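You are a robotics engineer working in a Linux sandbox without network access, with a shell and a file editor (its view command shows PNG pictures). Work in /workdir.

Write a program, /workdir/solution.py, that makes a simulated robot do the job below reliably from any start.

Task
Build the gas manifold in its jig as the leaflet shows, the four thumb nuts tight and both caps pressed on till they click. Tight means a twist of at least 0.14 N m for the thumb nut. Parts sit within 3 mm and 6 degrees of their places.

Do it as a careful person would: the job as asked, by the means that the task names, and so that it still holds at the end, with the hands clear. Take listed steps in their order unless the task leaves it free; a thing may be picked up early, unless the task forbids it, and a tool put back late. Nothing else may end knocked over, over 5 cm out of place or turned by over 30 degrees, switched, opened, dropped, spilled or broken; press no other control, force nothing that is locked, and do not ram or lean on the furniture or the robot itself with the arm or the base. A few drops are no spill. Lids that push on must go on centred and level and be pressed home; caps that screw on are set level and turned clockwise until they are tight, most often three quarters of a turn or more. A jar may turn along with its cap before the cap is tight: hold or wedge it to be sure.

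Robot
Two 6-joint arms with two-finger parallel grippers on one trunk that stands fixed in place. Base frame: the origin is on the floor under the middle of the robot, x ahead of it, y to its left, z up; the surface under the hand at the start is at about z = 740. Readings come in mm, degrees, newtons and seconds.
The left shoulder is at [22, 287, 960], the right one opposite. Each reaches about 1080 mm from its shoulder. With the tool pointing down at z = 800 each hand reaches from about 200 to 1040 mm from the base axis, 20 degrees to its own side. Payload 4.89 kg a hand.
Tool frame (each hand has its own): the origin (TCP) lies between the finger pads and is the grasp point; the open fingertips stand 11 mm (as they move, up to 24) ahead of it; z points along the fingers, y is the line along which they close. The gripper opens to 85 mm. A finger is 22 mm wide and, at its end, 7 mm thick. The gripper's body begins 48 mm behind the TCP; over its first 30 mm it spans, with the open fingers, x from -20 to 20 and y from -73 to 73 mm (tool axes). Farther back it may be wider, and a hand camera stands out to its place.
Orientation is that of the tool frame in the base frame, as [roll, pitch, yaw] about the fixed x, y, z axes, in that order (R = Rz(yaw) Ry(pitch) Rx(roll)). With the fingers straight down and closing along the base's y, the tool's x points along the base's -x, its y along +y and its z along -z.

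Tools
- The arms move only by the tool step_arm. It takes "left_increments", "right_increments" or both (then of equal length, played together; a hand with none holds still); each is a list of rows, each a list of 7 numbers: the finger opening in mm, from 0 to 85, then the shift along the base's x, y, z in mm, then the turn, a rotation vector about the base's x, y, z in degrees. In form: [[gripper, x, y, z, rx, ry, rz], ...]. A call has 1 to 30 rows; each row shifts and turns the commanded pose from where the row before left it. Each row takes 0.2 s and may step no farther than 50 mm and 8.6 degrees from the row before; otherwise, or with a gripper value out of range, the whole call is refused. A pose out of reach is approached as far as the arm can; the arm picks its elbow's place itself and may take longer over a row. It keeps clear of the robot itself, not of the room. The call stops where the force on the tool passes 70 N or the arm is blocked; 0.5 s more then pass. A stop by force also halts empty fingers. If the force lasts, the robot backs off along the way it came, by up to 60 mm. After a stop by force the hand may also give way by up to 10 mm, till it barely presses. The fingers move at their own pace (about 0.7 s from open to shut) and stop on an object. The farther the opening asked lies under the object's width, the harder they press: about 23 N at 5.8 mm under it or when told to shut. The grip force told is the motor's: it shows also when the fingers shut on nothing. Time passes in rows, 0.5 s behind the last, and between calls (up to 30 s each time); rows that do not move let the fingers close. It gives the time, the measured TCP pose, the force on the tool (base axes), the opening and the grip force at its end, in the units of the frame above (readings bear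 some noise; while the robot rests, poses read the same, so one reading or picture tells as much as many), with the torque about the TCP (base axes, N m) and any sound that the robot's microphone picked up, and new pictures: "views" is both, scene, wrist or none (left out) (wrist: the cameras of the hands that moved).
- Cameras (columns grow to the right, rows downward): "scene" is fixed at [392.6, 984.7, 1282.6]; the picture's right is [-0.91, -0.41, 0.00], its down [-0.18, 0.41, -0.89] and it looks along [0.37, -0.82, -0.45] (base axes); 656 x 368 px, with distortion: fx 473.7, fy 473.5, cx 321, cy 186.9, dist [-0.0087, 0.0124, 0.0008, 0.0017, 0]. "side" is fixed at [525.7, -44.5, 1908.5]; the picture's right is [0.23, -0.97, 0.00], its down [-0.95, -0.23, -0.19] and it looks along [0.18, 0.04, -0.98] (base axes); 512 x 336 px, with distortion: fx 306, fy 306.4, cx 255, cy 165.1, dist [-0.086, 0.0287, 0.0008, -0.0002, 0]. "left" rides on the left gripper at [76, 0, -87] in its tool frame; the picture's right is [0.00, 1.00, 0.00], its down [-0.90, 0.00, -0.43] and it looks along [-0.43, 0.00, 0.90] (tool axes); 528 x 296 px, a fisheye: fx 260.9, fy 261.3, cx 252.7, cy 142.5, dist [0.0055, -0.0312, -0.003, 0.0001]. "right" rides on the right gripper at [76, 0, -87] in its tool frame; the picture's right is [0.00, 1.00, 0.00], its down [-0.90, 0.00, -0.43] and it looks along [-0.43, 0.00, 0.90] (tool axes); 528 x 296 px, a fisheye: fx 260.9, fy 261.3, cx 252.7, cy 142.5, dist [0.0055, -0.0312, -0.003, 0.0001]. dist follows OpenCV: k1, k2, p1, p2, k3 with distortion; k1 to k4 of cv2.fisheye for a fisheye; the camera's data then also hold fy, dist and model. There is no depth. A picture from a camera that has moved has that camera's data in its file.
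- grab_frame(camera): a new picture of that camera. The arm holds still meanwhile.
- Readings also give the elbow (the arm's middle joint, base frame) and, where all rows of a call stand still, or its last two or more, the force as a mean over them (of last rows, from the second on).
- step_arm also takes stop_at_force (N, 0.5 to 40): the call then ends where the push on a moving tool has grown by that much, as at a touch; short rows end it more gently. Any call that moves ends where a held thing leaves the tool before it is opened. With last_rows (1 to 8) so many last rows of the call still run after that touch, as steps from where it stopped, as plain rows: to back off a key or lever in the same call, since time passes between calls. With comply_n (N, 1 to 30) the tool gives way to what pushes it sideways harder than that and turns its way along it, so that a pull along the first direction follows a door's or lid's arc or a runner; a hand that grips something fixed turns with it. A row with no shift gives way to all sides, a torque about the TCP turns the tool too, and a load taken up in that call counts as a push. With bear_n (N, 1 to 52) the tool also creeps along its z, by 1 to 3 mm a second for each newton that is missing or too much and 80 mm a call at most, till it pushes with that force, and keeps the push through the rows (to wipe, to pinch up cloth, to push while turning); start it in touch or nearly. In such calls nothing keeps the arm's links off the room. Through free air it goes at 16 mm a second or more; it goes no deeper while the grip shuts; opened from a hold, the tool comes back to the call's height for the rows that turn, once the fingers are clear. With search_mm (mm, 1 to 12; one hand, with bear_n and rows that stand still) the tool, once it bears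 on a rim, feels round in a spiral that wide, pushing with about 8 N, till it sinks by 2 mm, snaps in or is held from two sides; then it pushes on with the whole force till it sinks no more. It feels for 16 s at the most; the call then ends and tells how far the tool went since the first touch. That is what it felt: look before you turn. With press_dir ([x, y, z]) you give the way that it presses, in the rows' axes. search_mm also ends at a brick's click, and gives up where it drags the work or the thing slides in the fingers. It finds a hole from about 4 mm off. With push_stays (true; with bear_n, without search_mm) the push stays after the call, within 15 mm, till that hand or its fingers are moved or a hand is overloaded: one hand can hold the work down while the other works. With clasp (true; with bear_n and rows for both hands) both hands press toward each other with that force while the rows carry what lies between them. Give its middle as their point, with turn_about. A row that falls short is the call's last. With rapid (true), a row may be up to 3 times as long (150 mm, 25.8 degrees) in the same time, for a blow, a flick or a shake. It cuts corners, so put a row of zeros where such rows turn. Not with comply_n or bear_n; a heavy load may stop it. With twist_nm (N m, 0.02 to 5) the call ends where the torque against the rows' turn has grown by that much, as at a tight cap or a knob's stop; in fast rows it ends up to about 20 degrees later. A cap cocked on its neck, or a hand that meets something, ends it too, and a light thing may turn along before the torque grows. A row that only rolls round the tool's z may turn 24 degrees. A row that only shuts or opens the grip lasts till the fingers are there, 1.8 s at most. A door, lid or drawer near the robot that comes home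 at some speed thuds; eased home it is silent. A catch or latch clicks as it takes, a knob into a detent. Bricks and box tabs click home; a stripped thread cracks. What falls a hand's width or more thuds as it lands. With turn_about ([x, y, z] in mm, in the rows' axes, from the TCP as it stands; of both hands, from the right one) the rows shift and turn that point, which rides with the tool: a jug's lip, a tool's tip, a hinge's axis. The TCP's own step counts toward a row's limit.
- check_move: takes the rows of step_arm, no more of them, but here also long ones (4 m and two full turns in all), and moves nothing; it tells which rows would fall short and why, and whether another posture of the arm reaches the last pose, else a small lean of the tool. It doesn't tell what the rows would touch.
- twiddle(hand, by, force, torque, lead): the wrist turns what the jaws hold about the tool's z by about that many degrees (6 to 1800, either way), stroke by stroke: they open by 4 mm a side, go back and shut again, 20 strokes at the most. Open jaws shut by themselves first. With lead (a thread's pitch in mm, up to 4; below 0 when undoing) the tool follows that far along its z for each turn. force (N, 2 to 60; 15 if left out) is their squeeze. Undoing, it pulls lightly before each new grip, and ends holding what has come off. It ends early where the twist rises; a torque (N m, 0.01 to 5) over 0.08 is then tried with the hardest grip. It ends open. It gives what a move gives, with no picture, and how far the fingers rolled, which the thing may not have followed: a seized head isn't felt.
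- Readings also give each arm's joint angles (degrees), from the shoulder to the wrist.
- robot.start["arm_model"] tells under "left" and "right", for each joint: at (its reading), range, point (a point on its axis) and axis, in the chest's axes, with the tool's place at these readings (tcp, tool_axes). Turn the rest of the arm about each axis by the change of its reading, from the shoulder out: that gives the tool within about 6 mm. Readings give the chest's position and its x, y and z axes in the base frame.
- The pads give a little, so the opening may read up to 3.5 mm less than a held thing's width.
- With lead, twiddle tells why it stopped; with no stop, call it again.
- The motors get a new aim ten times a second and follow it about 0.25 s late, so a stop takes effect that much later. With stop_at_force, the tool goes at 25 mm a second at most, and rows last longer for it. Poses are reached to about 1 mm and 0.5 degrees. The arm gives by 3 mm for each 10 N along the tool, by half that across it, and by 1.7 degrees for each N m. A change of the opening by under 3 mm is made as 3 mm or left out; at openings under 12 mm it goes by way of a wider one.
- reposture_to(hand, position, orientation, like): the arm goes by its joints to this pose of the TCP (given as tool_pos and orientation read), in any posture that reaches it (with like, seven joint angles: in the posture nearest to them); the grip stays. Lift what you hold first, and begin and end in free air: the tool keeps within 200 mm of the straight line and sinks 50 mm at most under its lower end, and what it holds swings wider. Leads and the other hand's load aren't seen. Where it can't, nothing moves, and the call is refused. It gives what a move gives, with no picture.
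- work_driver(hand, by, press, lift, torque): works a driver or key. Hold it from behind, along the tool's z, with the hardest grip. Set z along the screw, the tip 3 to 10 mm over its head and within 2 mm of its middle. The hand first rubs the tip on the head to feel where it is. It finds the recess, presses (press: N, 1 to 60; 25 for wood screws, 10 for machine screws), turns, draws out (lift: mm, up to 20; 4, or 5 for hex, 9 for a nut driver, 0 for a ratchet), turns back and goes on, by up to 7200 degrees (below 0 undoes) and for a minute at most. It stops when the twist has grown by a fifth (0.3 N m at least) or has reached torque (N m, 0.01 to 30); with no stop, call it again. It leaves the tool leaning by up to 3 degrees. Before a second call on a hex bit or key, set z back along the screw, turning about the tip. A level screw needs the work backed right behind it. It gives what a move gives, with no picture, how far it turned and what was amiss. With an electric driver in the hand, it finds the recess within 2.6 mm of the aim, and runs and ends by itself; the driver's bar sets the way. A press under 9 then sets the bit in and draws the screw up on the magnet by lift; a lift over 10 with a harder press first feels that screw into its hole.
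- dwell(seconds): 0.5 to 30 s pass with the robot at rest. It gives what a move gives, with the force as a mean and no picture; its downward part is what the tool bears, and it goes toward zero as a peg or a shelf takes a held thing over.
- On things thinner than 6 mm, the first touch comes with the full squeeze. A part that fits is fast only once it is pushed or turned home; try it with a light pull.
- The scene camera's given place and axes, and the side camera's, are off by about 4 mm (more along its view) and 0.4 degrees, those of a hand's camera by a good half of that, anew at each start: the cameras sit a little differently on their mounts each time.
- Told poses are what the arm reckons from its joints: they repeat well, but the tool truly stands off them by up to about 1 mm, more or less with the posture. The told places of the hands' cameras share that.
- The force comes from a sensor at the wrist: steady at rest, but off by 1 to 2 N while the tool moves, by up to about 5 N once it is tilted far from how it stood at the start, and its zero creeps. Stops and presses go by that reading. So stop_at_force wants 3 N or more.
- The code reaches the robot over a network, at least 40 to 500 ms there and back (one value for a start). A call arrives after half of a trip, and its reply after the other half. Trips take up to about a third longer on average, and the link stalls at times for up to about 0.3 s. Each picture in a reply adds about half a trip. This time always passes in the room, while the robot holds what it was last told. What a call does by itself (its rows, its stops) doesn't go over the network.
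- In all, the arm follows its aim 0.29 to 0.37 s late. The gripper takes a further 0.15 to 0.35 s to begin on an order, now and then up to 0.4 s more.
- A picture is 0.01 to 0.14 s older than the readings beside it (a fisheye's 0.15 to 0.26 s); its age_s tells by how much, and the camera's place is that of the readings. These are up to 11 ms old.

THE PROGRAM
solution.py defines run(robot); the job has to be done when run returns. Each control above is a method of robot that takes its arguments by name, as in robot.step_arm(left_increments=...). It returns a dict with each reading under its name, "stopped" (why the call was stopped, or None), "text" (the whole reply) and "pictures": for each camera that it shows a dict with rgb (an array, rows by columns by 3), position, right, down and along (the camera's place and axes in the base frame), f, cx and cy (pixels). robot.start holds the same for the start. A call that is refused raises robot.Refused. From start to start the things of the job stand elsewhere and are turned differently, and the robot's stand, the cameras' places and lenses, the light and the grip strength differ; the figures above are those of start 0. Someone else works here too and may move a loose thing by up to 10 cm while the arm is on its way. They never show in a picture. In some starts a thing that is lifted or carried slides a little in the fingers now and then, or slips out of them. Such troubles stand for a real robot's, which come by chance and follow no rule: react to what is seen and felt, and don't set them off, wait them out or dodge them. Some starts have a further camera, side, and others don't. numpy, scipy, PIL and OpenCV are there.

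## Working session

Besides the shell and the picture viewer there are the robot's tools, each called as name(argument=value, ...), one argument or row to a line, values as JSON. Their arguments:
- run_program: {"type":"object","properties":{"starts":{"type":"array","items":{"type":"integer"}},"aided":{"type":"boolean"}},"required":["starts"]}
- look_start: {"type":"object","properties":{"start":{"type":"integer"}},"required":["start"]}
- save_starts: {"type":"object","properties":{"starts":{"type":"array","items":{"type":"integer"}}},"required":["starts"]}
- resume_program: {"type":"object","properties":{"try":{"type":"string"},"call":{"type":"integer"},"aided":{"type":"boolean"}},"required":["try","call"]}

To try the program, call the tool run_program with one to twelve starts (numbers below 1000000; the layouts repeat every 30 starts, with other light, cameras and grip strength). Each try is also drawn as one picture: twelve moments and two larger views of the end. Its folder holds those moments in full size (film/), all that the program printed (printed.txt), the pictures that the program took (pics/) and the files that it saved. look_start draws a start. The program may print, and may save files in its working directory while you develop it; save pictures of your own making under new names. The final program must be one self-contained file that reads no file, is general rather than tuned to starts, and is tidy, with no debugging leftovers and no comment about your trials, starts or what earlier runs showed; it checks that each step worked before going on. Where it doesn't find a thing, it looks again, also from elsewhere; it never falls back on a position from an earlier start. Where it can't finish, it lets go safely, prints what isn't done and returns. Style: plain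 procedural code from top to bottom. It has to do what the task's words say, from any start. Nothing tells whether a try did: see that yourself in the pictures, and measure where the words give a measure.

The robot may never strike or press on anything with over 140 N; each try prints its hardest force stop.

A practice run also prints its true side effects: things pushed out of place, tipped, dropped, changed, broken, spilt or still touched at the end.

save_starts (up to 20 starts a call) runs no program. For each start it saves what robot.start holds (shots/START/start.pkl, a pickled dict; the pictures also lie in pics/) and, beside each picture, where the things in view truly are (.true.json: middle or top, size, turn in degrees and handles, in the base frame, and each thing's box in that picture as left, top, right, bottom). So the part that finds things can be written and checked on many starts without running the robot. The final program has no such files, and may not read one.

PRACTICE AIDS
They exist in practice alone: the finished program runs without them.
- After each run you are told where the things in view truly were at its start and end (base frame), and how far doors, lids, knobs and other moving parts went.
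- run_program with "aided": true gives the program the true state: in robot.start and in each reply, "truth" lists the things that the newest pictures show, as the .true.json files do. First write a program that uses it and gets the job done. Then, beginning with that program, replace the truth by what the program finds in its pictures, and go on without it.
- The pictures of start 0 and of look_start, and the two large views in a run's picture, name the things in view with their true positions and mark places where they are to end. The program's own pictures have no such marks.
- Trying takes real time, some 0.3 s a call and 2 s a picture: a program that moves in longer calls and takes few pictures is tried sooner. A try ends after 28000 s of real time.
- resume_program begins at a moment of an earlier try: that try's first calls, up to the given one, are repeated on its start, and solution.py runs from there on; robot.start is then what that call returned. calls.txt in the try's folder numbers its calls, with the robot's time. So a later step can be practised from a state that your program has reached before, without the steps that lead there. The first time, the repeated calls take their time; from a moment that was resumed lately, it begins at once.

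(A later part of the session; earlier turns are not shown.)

View /workdir/tmp/a.png

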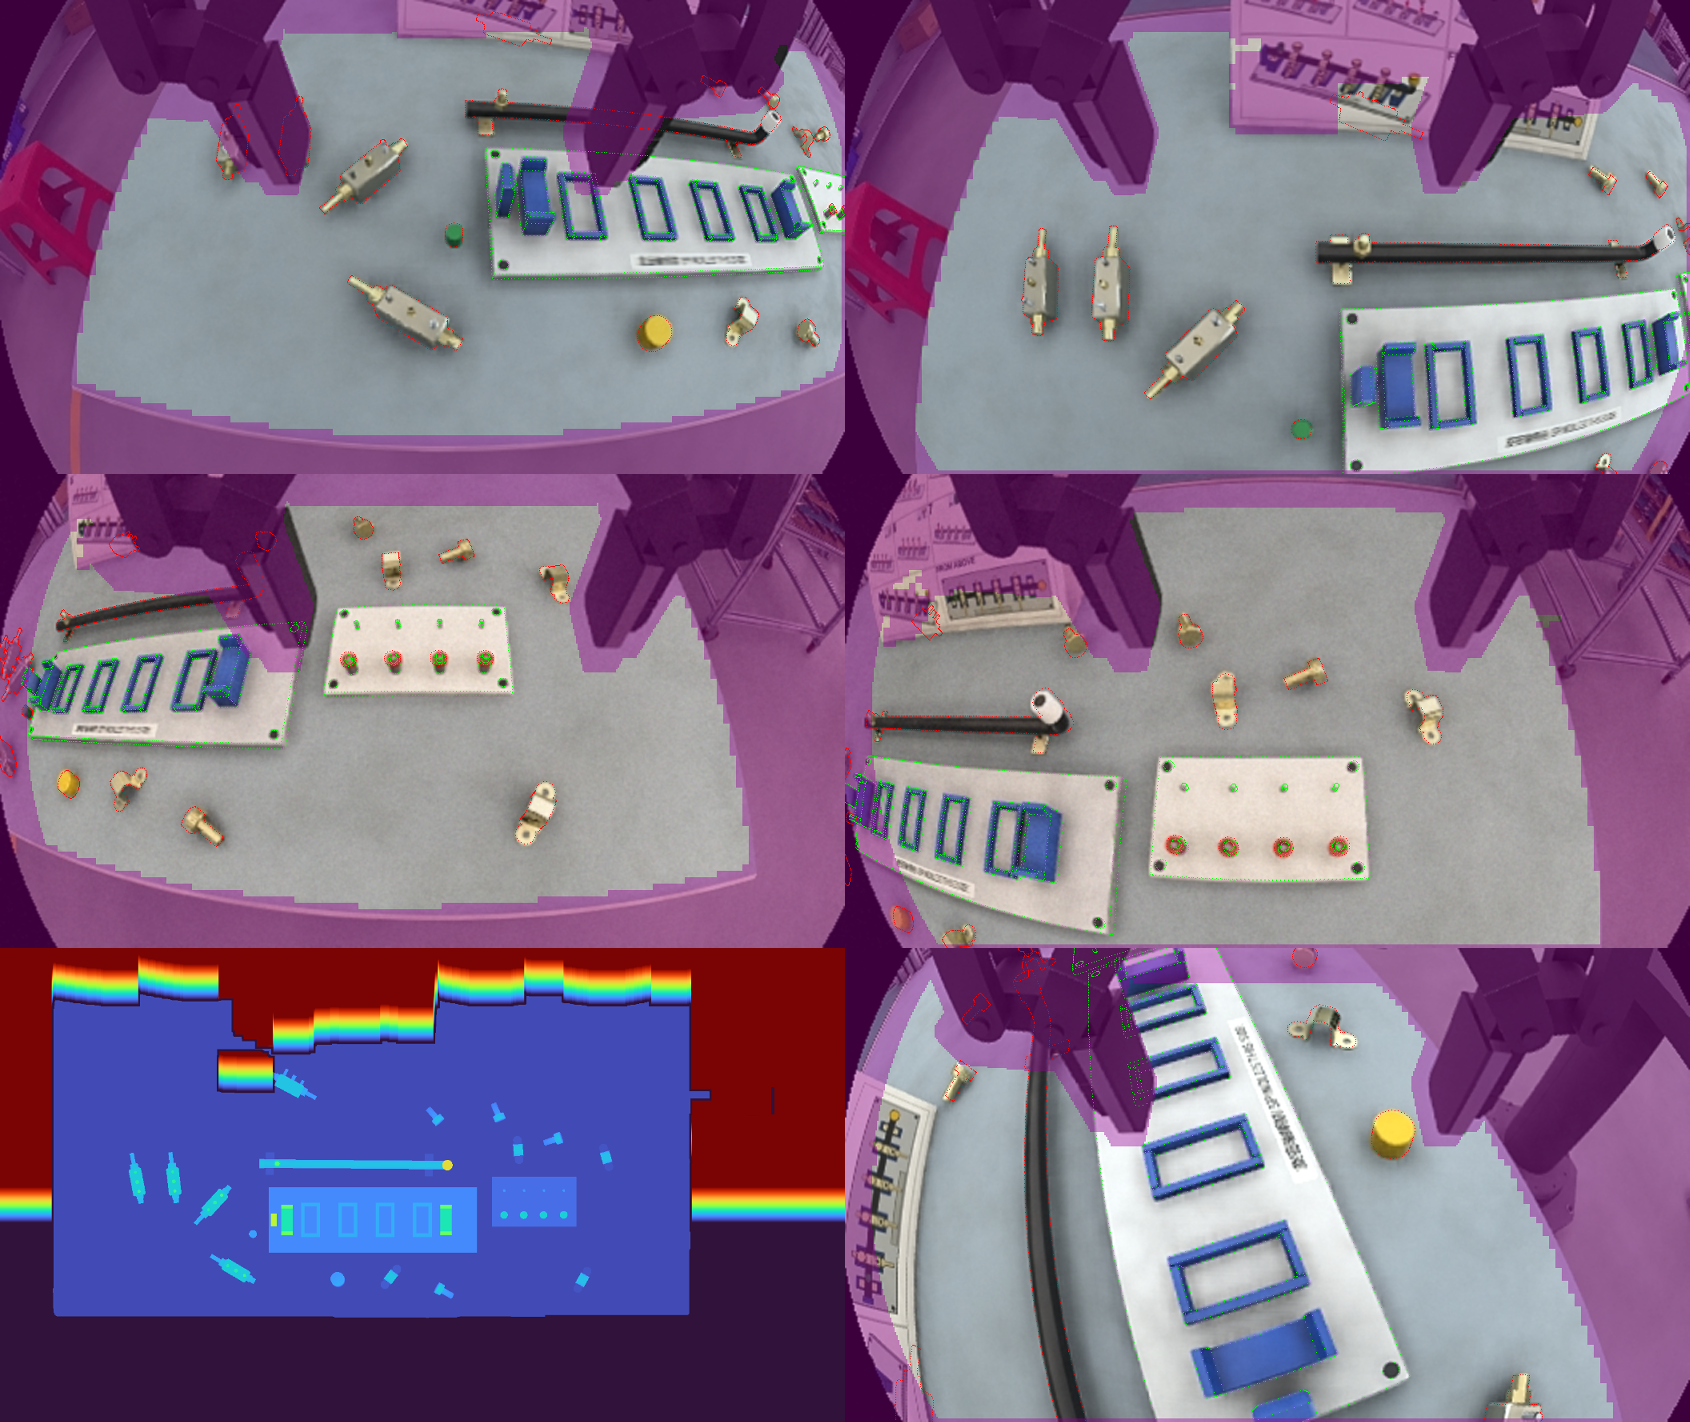

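```bash
cd /workdir && ls && cat src/a_geom.py src/b_models.py
```

```text
old
pics
runs
shots
solution.py
src
start0
tmp
"""Builds the gas manifold in its jig.

The hand cameras survey the table and are calibrated on the jig. Then, in the leaflet's
order, each part is found, looked at from close by, gripped, felt into its seat and checked.
Lengths are in mm, angles in degrees, and poses are 4 x 4 matrices in the base frame.
"""
import functools

import cv2
import numpy as np
from scipy import ndimage
from scipy.spatial.transform import Rotation

X, Y, UP = np.eye(3)
TABLE = 740.0
world = {}


# ---------------------------------------------------------------- poses

def turn(vector):
    """Rotation matrix of a rotation vector in degrees."""
    return cv2.Rodrigues(np.radians(np.asarray(vector, float)))[0]


def turn_vector(matrix):
    return Rotation.from_matrix(matrix).as_rotvec(degrees=True)


def pose(position=(0, 0, 0), rotation=None):
    result = np.eye(4)
    result[:3, 3] = position
    if rotation is not None:
        result[:3, :3] = rotation
    return result


def yawed(degrees, position=(0, 0, 0)):
    return pose(position, turn(degrees * UP))


def inverse(p):
    return pose(-p[:3, :3].T @ p[:3, 3], p[:3, :3].T)


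def apply(p, points):
    return np.asarray(points, float) @ p[:3, :3].T + p[:3, 3]


def shifted(p, shift):
    return pose(p[:3, 3] + shift, p[:3, :3])


def turned_about(p, vector, point):
    rotation = turn(vector)
    return pose(point + rotation @ (p[:3, 3] - point), rotation @ p[:3, :3])


def unit(v):
    return v / (np.linalg.norm(v, axis=-1, keepdims=True) + 1e-12)


def angle(a, b):
    return np.degrees(np.arccos(np.clip((unit(a) * unit(b)).sum(-1), -1, 1)))


def swing(a, b):
    """The shortest rotation vector that turns direction a into b."""
    axis = np.cross(a, b)
    return (unit(axis) if axis.any() else X) * angle(a, b)


def distance(a, b):
    return float(np.linalg.norm(np.subtract(a, b)))


def ramp(value, low, high):
    return np.clip((value - low) / (high - low), 0, 1)


# ---------------------------------------------------------------- shapes

def extrude(outline, axis, start, end):
    """A convex solid is a pair of matching polygons."""
    outline = np.array(outline, float)
    return np.array([np.insert(outline, axis, start, 1), np.insert(outline, axis, end, 1)])


def box(x, y, z):
    return extrude([(x[0], y[0]), (x[1], y[0]), (x[1], y[1]), (x[0], y[1])], 2, *z)


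def circle(centre, radius, sides=20):
    a = 2 * np.pi * (np.arange(sides) + 0.5) / sides
    return np.array(centre, float) + radius * np.c_[np.cos(a), np.sin(a)]


def rod(axis, centre, start, end, radius, end_radius=None):
    """Cylinder or cone along a coordinate axis."""
    return np.array([np.insert(circle(centre, radius), axis, start, 1),
                     np.insert(circle(centre, end_radius or radius), axis, end, 1)])


def shape(solids, rings=(), spacing=2.0):
    """Face planes and edge samples of convex solids; rings (x, y, z, radius) are marks on top faces."""
    planes, skins, samples = [], [], []
    for low, high in solids:
        sides = np.arange(len(low))
        after = np.roll(sides, -1)
        normals = unit(np.vstack([np.cross(low[after] - low, high - low),
                                  [np.cross(end[1] - end[0], end[2] - end[1]) for end in (low, high)]]))
        on_face = np.vstack([low, low[0], high[0]])
        normals *= np.sign(((on_face - (low + high).mean(0) / 2) * normals).sum(1))[:, None]
        planes.append(np.c_[normals, (normals * on_face).sum(1)])
        start, end = np.vstack([low, high, low]), np.vstack([low[after], high[after], high])
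        face1 = normals[np.tile(sides, 3)]
        face2 = normals[np.r_[0 * sides - 2, 0 * sides - 1, np.roll(sides, 1)]]
        counts = np.maximum(np.round(np.linalg.norm(end - start, axis=1) / spacing), 1).astype(int)
        edge = np.repeat(np.arange(len(counts)), counts)
        share = np.concatenate([(np.arange(count) + 0.5) / count for count in counts])
        points = start[edge] + (end - start)[edge] * share[:, None]
        samples.append(np.c_[points, unit(end - start)[edge], face1[edge], face2[edge]])
        skins.append(np.vstack([low, high, points[counts[edge] * spacing > 60][::3]]))
    for x, y, z, radius in rings:
        samples += [[[x + radius * u, y + radius * v, z, -v, u, 0, *UP, u, v, 0]] for u, v in circle((0, 0), 1)]
    points, along, face1, face2 = np.split(np.vstack(samples), 4, 1)
    skin = np.vstack(skins)
    return {"planes": planes, "all_planes": np.vstack(planes),
            "first_planes": np.cumsum([0] + [len(p) for p in planes[:-1]]),
            "skin": skin, "skin_cuts": np.cumsum([len(s) for s in skins[:-1]], dtype=int),
            "points": points, "along": along, "face1": face1, "face2": face2,
            "middle": points.mean(0), "radius": np.linalg.norm(skin - points.mean(0), axis=1).max()}


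def hidden(body, points, eye):
    """Which points the body hides from the eye (all in the body's frame)."""
    normals, offsets = body["all_planes"][:, :3], body["all_planes"][:, 3] - 0.15
    rate = unit(eye - points) @ normals.T
    rate[np.abs(rate) < 1e-9] = 1e-9
    crossing = (offsets - points @ normals.T) / rate
    enter = np.maximum.reduceat(np.where(rate < 0, crossing, 0), body["first_planes"], 1)
    leave = np.minimum.reduceat(np.where(rate > 0, crossing, 1e6), body["first_planes"], 1)
    return (np.maximum(enter, 0) < leave).any(1)


def visible_edges(body, eye, outline_only):
    """The edge samples that show from the eye, and the direction that leads off the body at each."""
    towards = unit(eye - body["points"])
    front1, front2 = ((towards * body[face]).sum(1) > 0 for face in ("face1", "face2"))
    sharp = (body["face1"] * body["face2"]).sum(1) < 0.6
    index = np.flatnonzero((front1 != front2) | (front1 & sharp & (not outline_only)))
    points, towards = body["points"][index], towards[index]
    outward = unit(np.cross(towards, body["along"][index]))
    outward *= np.sign((outward * (body["face1"] + body["face2"])[index]).sum(1))[:, None]
    probes = points + 0.4 * outward - 500 * unit(eye - points - 0.4 * outward) if outline_only else points
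    shown = ~hidden(body, probes, eye)
    return points[shown], outward[shown]


# ---------------------------------------------------------------- the things of the job

POCKETS = (112.5, 37.5, -37.5, -112.5)
PLATE_TOP, TRAY_TOP, VALVE_TOP, REST_TOP = 12.0, 8.0, 38.0, 33.3
STUD, TEST_POINT, INLET = 19.5, 145.5, -197.0
NUT_TOP, THREAD_LENGTH, THREAD_LEAD, TIGHT = 74.85, 4.7, 0.8, 0.2


def jig_blocks():
    """The blue pockets, pipe rests and end stop. The origin lies amid the pockets."""
    solids = [extrude([(181.4, 12), (191.6, 12), (191.6, 59), (185.2, 59), (181.4, 53.4)], 0, -12, 12)]
    for s in (-1, 1):
        wall = np.array([(0, 12), (6, 12), (6, 19), (1.4, 19), (0, 16.6)]) * (s, 1)
        for y in POCKETS:
            solids += [extrude(wall + (y + s * 12.6, 0), 0, -33.6, 33.6),
                       extrude(wall + (s * 27.6, 0), 1, y - 12.6, y + 12.6)]
        ear = np.array([(22.9, REST_TOP), (29.8, REST_TOP), (29.8, 45), (25.65, 45), (22.9, 40.6)])
        solids.append(box((-29.8, 29.8), (s * 149.2, s * 170.8), (12, REST_TOP)))
        solids += [extrude(ear * (side, 1), 1, s * 149.2, s * 170.8) for side in (-1, 1)]
    return solids


def jig_shape():
    screws = [(x, y, PLATE_TOP + 0.5, 4.35) for x in (-57, 57) for y in (-213.5, 188.5)]
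    return shape([box((-65, 65), (-221.5, 196.5), (0, PLATE_TOP))] + jig_blocks(), screws, 3.0)


def tray_shape():
    solids = [box((-49.4, 49.4), (-84.5, 84.5), (0, TRAY_TOP))]
    for y in (-60, -20, 20, 60):
        solids += [rod(2, (-26, y), TRAY_TOP, 22, 5.3), rod(2, (-26, y), 22, 28, 3),
                   rod(2, (22.4, y), TRAY_TOP, 16, 2)]
    return shape(solids, [(x, y, TRAY_TOP + 0.5, 4.35) for x in (-41, 41) for y in (-76.2, 76.2)], 3.0)


def valve_shape():
    """The long spindle points along -x."""
    def slab(x, y, z, chamfer):
        corners = [(x - chamfer, -y), (x, chamfer - y), (x, y - chamfer), (x - chamfer, y)]
        return [(s * u, s * v, z) for s in (1, -1) for u, v in corners]
    axis = (0, 16.3)
    return shape([np.array([slab(26.9, 12, 0, 2), slab(26.9, 12, 24, 2)]),
                  np.array([slab(26.9, 12, 24, 2), slab(24.9, 10, 26, 0.8)]),
                  rod(0, axis, -26.9, -36, 7.7), rod(0, axis, -36, -58.3, 3.6),
                  rod(0, axis, 26.9, 34, 6.6), rod(0, axis, 34, 43.2, 5), rod(2, (0, 0), 26, 36, 3.2),
                  rod(2, (-STUD, 0), 26, 35, 2.35), rod(2, (STUD, 0), 26, 40, 2.5)])


def saddle_shape():
    solids = [box((-6, 6), (-9, 9), (21.15, 23))]
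    for s in (-1, 1):
        solids += [box((s * 9.05, s * 10.9), (-9, 9), (0, 17.5)), box((s * 10.9, s * 13.5), (-9, 9), (0, 1.85)),
                   extrude([(s * 10.9, 17.5), (s * 6, 23), (s * 5.3, 21.15), (s * 9.05, 16.8)], 1, -9, 9),
                   rod(2, (s * STUD, 0), 0, 1.85, 8.17)]
    return shape(solids)


def pipe_shape():
    """The origin lies between the feet, and the closed end points along +y."""
    def section(a):
        return [(u, INLET + 13 - (13 + v) * np.sin(a), 28 - (13 + v) * np.cos(a)) for u, v in circle((0, 0), 8)]
    cuts = np.linspace(INLET + 13, 172, 10)
    solids = [rod(1, (0, 15), start, end, 8) for start, end in zip(cuts, cuts[1:])]
    solids += [np.array([section(a), section(a + np.pi / 6)]) for a in np.arange(3) * np.pi / 6]
    solids += [box((-22, 22), (y - 7.5, y + 7.5), (0, 2)) for y in (-160, 160)]
    return shape(solids + [rod(1, (0, 15), 172, 181, 8.8), rod(2, (0, INLET), 28, 45, 8),
                           rod(2, (0, INLET), 45, 66.5, 10), rod(2, (0, TEST_POINT), 22, 27, 7),
                           rod(2, (0, TEST_POINT), 27, 41.5, 4.2)], spacing=3.0)


def fingertip(opening):
    """How far the fingertips stand ahead of the TCP."""
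    return float(np.interp(opening, [0, 20, 30, 40, 60, 85], [23.8, 24.1, 23.3, 22.1, 18.7, 10.5]))


@functools.lru_cache(None)
def gripper(opening):
    """Shapes of the fingers, of their links and of the bulk of the hand, in the tool frame."""
    y, z = opening / 2, fingertip(opening)
    knuckle = np.interp(opening, [0, 40, 85], [62, 67, 72]), np.interp(opening, [0, 40, 85], [-62, -72, -90])
    fingers, links = [], []
    for s in (-1, 1):
        fingers += [box((-11, 11), (s * y, s * (y + 7)), (z - 38, z)),
                    box((-9, 9), (s * (y + 7), s * (y + 12.5)), (z - 38, z - 5))]
        follower = [(y - 1, z - 38), (y + 13, z - 38), (y + 34, z - 45), (y + 36, z - 56), (y - 1, z - 56)]
        coupler = [(y + 34, z - 45), knuckle, (knuckle[0] - 14, knuckle[1]), (y + 22, z - 52)]
        inner = [(y - 1, z - 46), (y + 14, z - 46), (24, -80), (5, -80)]
        links += [extrude(np.array(outline) * (s, 1), 0, -half, half)
                  for outline, half in ((follower, 14), (coupler, 12), (inner, 19.5))]
    links.append(box((-15, 15), (-25, 25), (-70, -48)))
    bulk = [box((-20, 20), (-40, 40), (-100, -66)), rod(2, (0, 0), -200, -100, 40),
            box((-55, -29), (-19, 19), (-120, -80)),
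            extrude([(64, -94), (89, -82), (100, -105), (38, -126), (38, -114)], 1, -14, 14)]
    return {"fingers": shape(fingers, spacing=3.0), "in_view": shape(fingers + links, spacing=50.0),
            "bulk": shape(links + bulk, spacing=12.0)["points"]}


def pinches(centre, width, closing, tilts, holds, roll=0):
    """Grips that close along an axis of the part and come from above it, or tilted about that axis.

    A hold tells how far the pads reach past the centre, how far they stand aside, and its cost.
    """
    grips = []
    for tilt in tilts:
        rolled = turn(roll * np.cross(closing, UP))
        z = rolled @ turn(tilt * closing) @ -UP
        for y in (rolled @ closing, rolled @ -closing):
            x = np.cross(y, z)
            for depth, aside, cost in holds:
                tcp = centre + (depth - fingertip(width)) * z + aside * x
                grips.append({"tool": pose(tcp, np.c_[x, y, z]), "width": width, "cost": cost,
                              "centre": np.array(centre, float)})
    return grips


def rest(down, rank, leans=((0, 0, 0),)):
    """A way to lie. Rank counts the regrips back to upright; let go at one of the leans, it falls this way."""
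    return {"down": unit(np.array(down, float)), "rank": rank, "leans": leans}


def part(body, paint, symmetry, rests, grips, entry, drop):
    """entry: height over the seat where it first meets its guides; drop: how far it may fall home."""
    return {"body": body, "paint": paint, "symmetry": symmetry, "rests": rests, "grips": grips,
            "entry": entry, "drop": drop, "tools": np.array([g["tool"] for g in grips]),
            "widths": np.array([g["width"] for g in grips]), "costs": np.array([g["cost"] for g in grips]),
            "turns": np.array([yawed(a) for a in range(0, 360, symmetry)])}


def cap_part(paint, radius, height, entry):
    body = shape([rod(2, (0, 0), 0, height - 1, radius), rod(2, (0, 0), height - 1, height, radius, radius - 1)])
    grips = pinches((0, 0, height - 7), 2 * radius, Y, (0, 8, 16, 24, 32, 45), [(4, 0, 0), (0, 0, 1)])
    grips += pinches((0, 0, height / 2), 2 * radius, Y, (45, 135), [(1, 0, 2), (2, 6, 3), (2, -6, 3)])
    return part(body, paint, 15, [rest(-UP, 0), rest(X, 1), rest(UP, 2)], grips, entry, 0)


def make_parts():
    corners = [(2, 7, 2), (2, -7, 2)]
    valve = pinches((0, 0, 17), 24, Y, (0, 10, -10, 20, -20, 30, -30, 40, -40), [(6, 0, 0), (1, 0, 1)])
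    seal = pinches((0, 0, 2), 14, Y, (0, 8, 16, 24, 32), [(3.2, 0, 0), (1.2, 0, 1), (1, 7, 2), (1, -7, 2)])
    saddle = pinches((0, 0, 17), 18, Y, (0, 10, 20, 30, 40), [(5, 0, 0), (2, 0, 0.7), (-1, 0, 1.5)])
    saddle += pinches((0, 0, 12), 18, Y, (55, 70, 85, 100, 115, 130, 145, 180), [(3, 0, 1)] + corners)
    nut = pinches((0, 0, 30), 22, Y, (0, 20, 28, 35, 42, 50), [(4, 0, 0), (1.5, 0, 1)] + corners)
    nut += pinches((0, 0, 9), 11, Y, (105, 125, 135, 145), [(2, 0, 1)])
    pipe = []
    for side in (-1, 1):
        valve += pinches((-39, 0, 16.3), 15.4, Y, (0,), [(2, 0, 3)], side * 68)
        saddle += pinches((0, 2.5 * side, 13), 21.8, X, (45 * side,), [(2, 0, 3), (0, 0, 3.5)])
    for roll in (0, 10, -10, 20, -20, 30, -30, 65, -65):
        pipe += pinches((0, -12, 15), 16, X, (0, 12, -12, 24, -24), [(8, 0, 0), (4, 0, 1)], roll)
    return {
        "valve": part(valve_shape(), "brass", 360,
                      [rest(-UP, 0, [0 * X, 22 * X, -22 * X]), rest(Y, 1), rest(-Y, 1)], valve, 7, 3),
        "seal": part(shape([rod(2, (0, 0), 0, 4, 7)]), "red", 15, [rest(-UP, 0), rest(X, 1)], seal, 10, 6),
        "pipe": part(pipe_shape(), "black", 360,
                     [rest(-UP, 0, [0 * Y, 35 * Y, -35 * Y]), rest((65, 0, 12), 1), rest((-65, 0, 12), 1)],
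                     pipe, 19, 1),
        "saddle": part(saddle_shape(), "brass", 180,
                       [rest(-UP, 0, [0 * Y, 20 * Y, 40 * Y]), rest(Y, 1), rest((0.7, 0, 0.72), 1), rest(UP, 2)],
                       saddle, 18, 8),
        "nut": part(shape([rod(2, (0, 0), 0, 25, 5.5), rod(2, (0, 0), 25, 35, 11)]), "brass", 15,
                    [rest((25, 0, -5.5), 0, [0 * Y, 20 * Y]), rest(UP, 1), rest(-UP, 1)], nut, 7.5, 0),
        "test point cap": cap_part("green", 7.45, 17, 10.5),
        "inlet cap": cap_part("yellow", 13.4, 18, 13),
    }


def make_seats():
    """Where the parts go in the jig's frame, in the leaflet's order. A nut's seat is the top of its thread."""
    places = [("valve", (0, y, PLATE_TOP)) for y in POCKETS] + [("seal", (0, y, VALVE_TOP)) for y in POCKETS]
    places += [("pipe", (0, 0, REST_TOP))] + [("saddle", (0, y, VALVE_TOP)) for y in POCKETS]
    places += [("nut", (STUD, y, NUT_TOP + THREAD_LENGTH - 35)) for y in POCKETS]
    places += [("test point cap", (0, TEST_POINT, 64.5)), ("inlet cap", (0, INLET, 87))]
    return [{"kind": kind, "place": np.array(place, float), "thing": None} for kind, place in places]


JIG, JIG_BLOCKS, TRAY, PARTS = jig_shape(), shape(jig_blocks()), tray_shape(), make_parts()
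```

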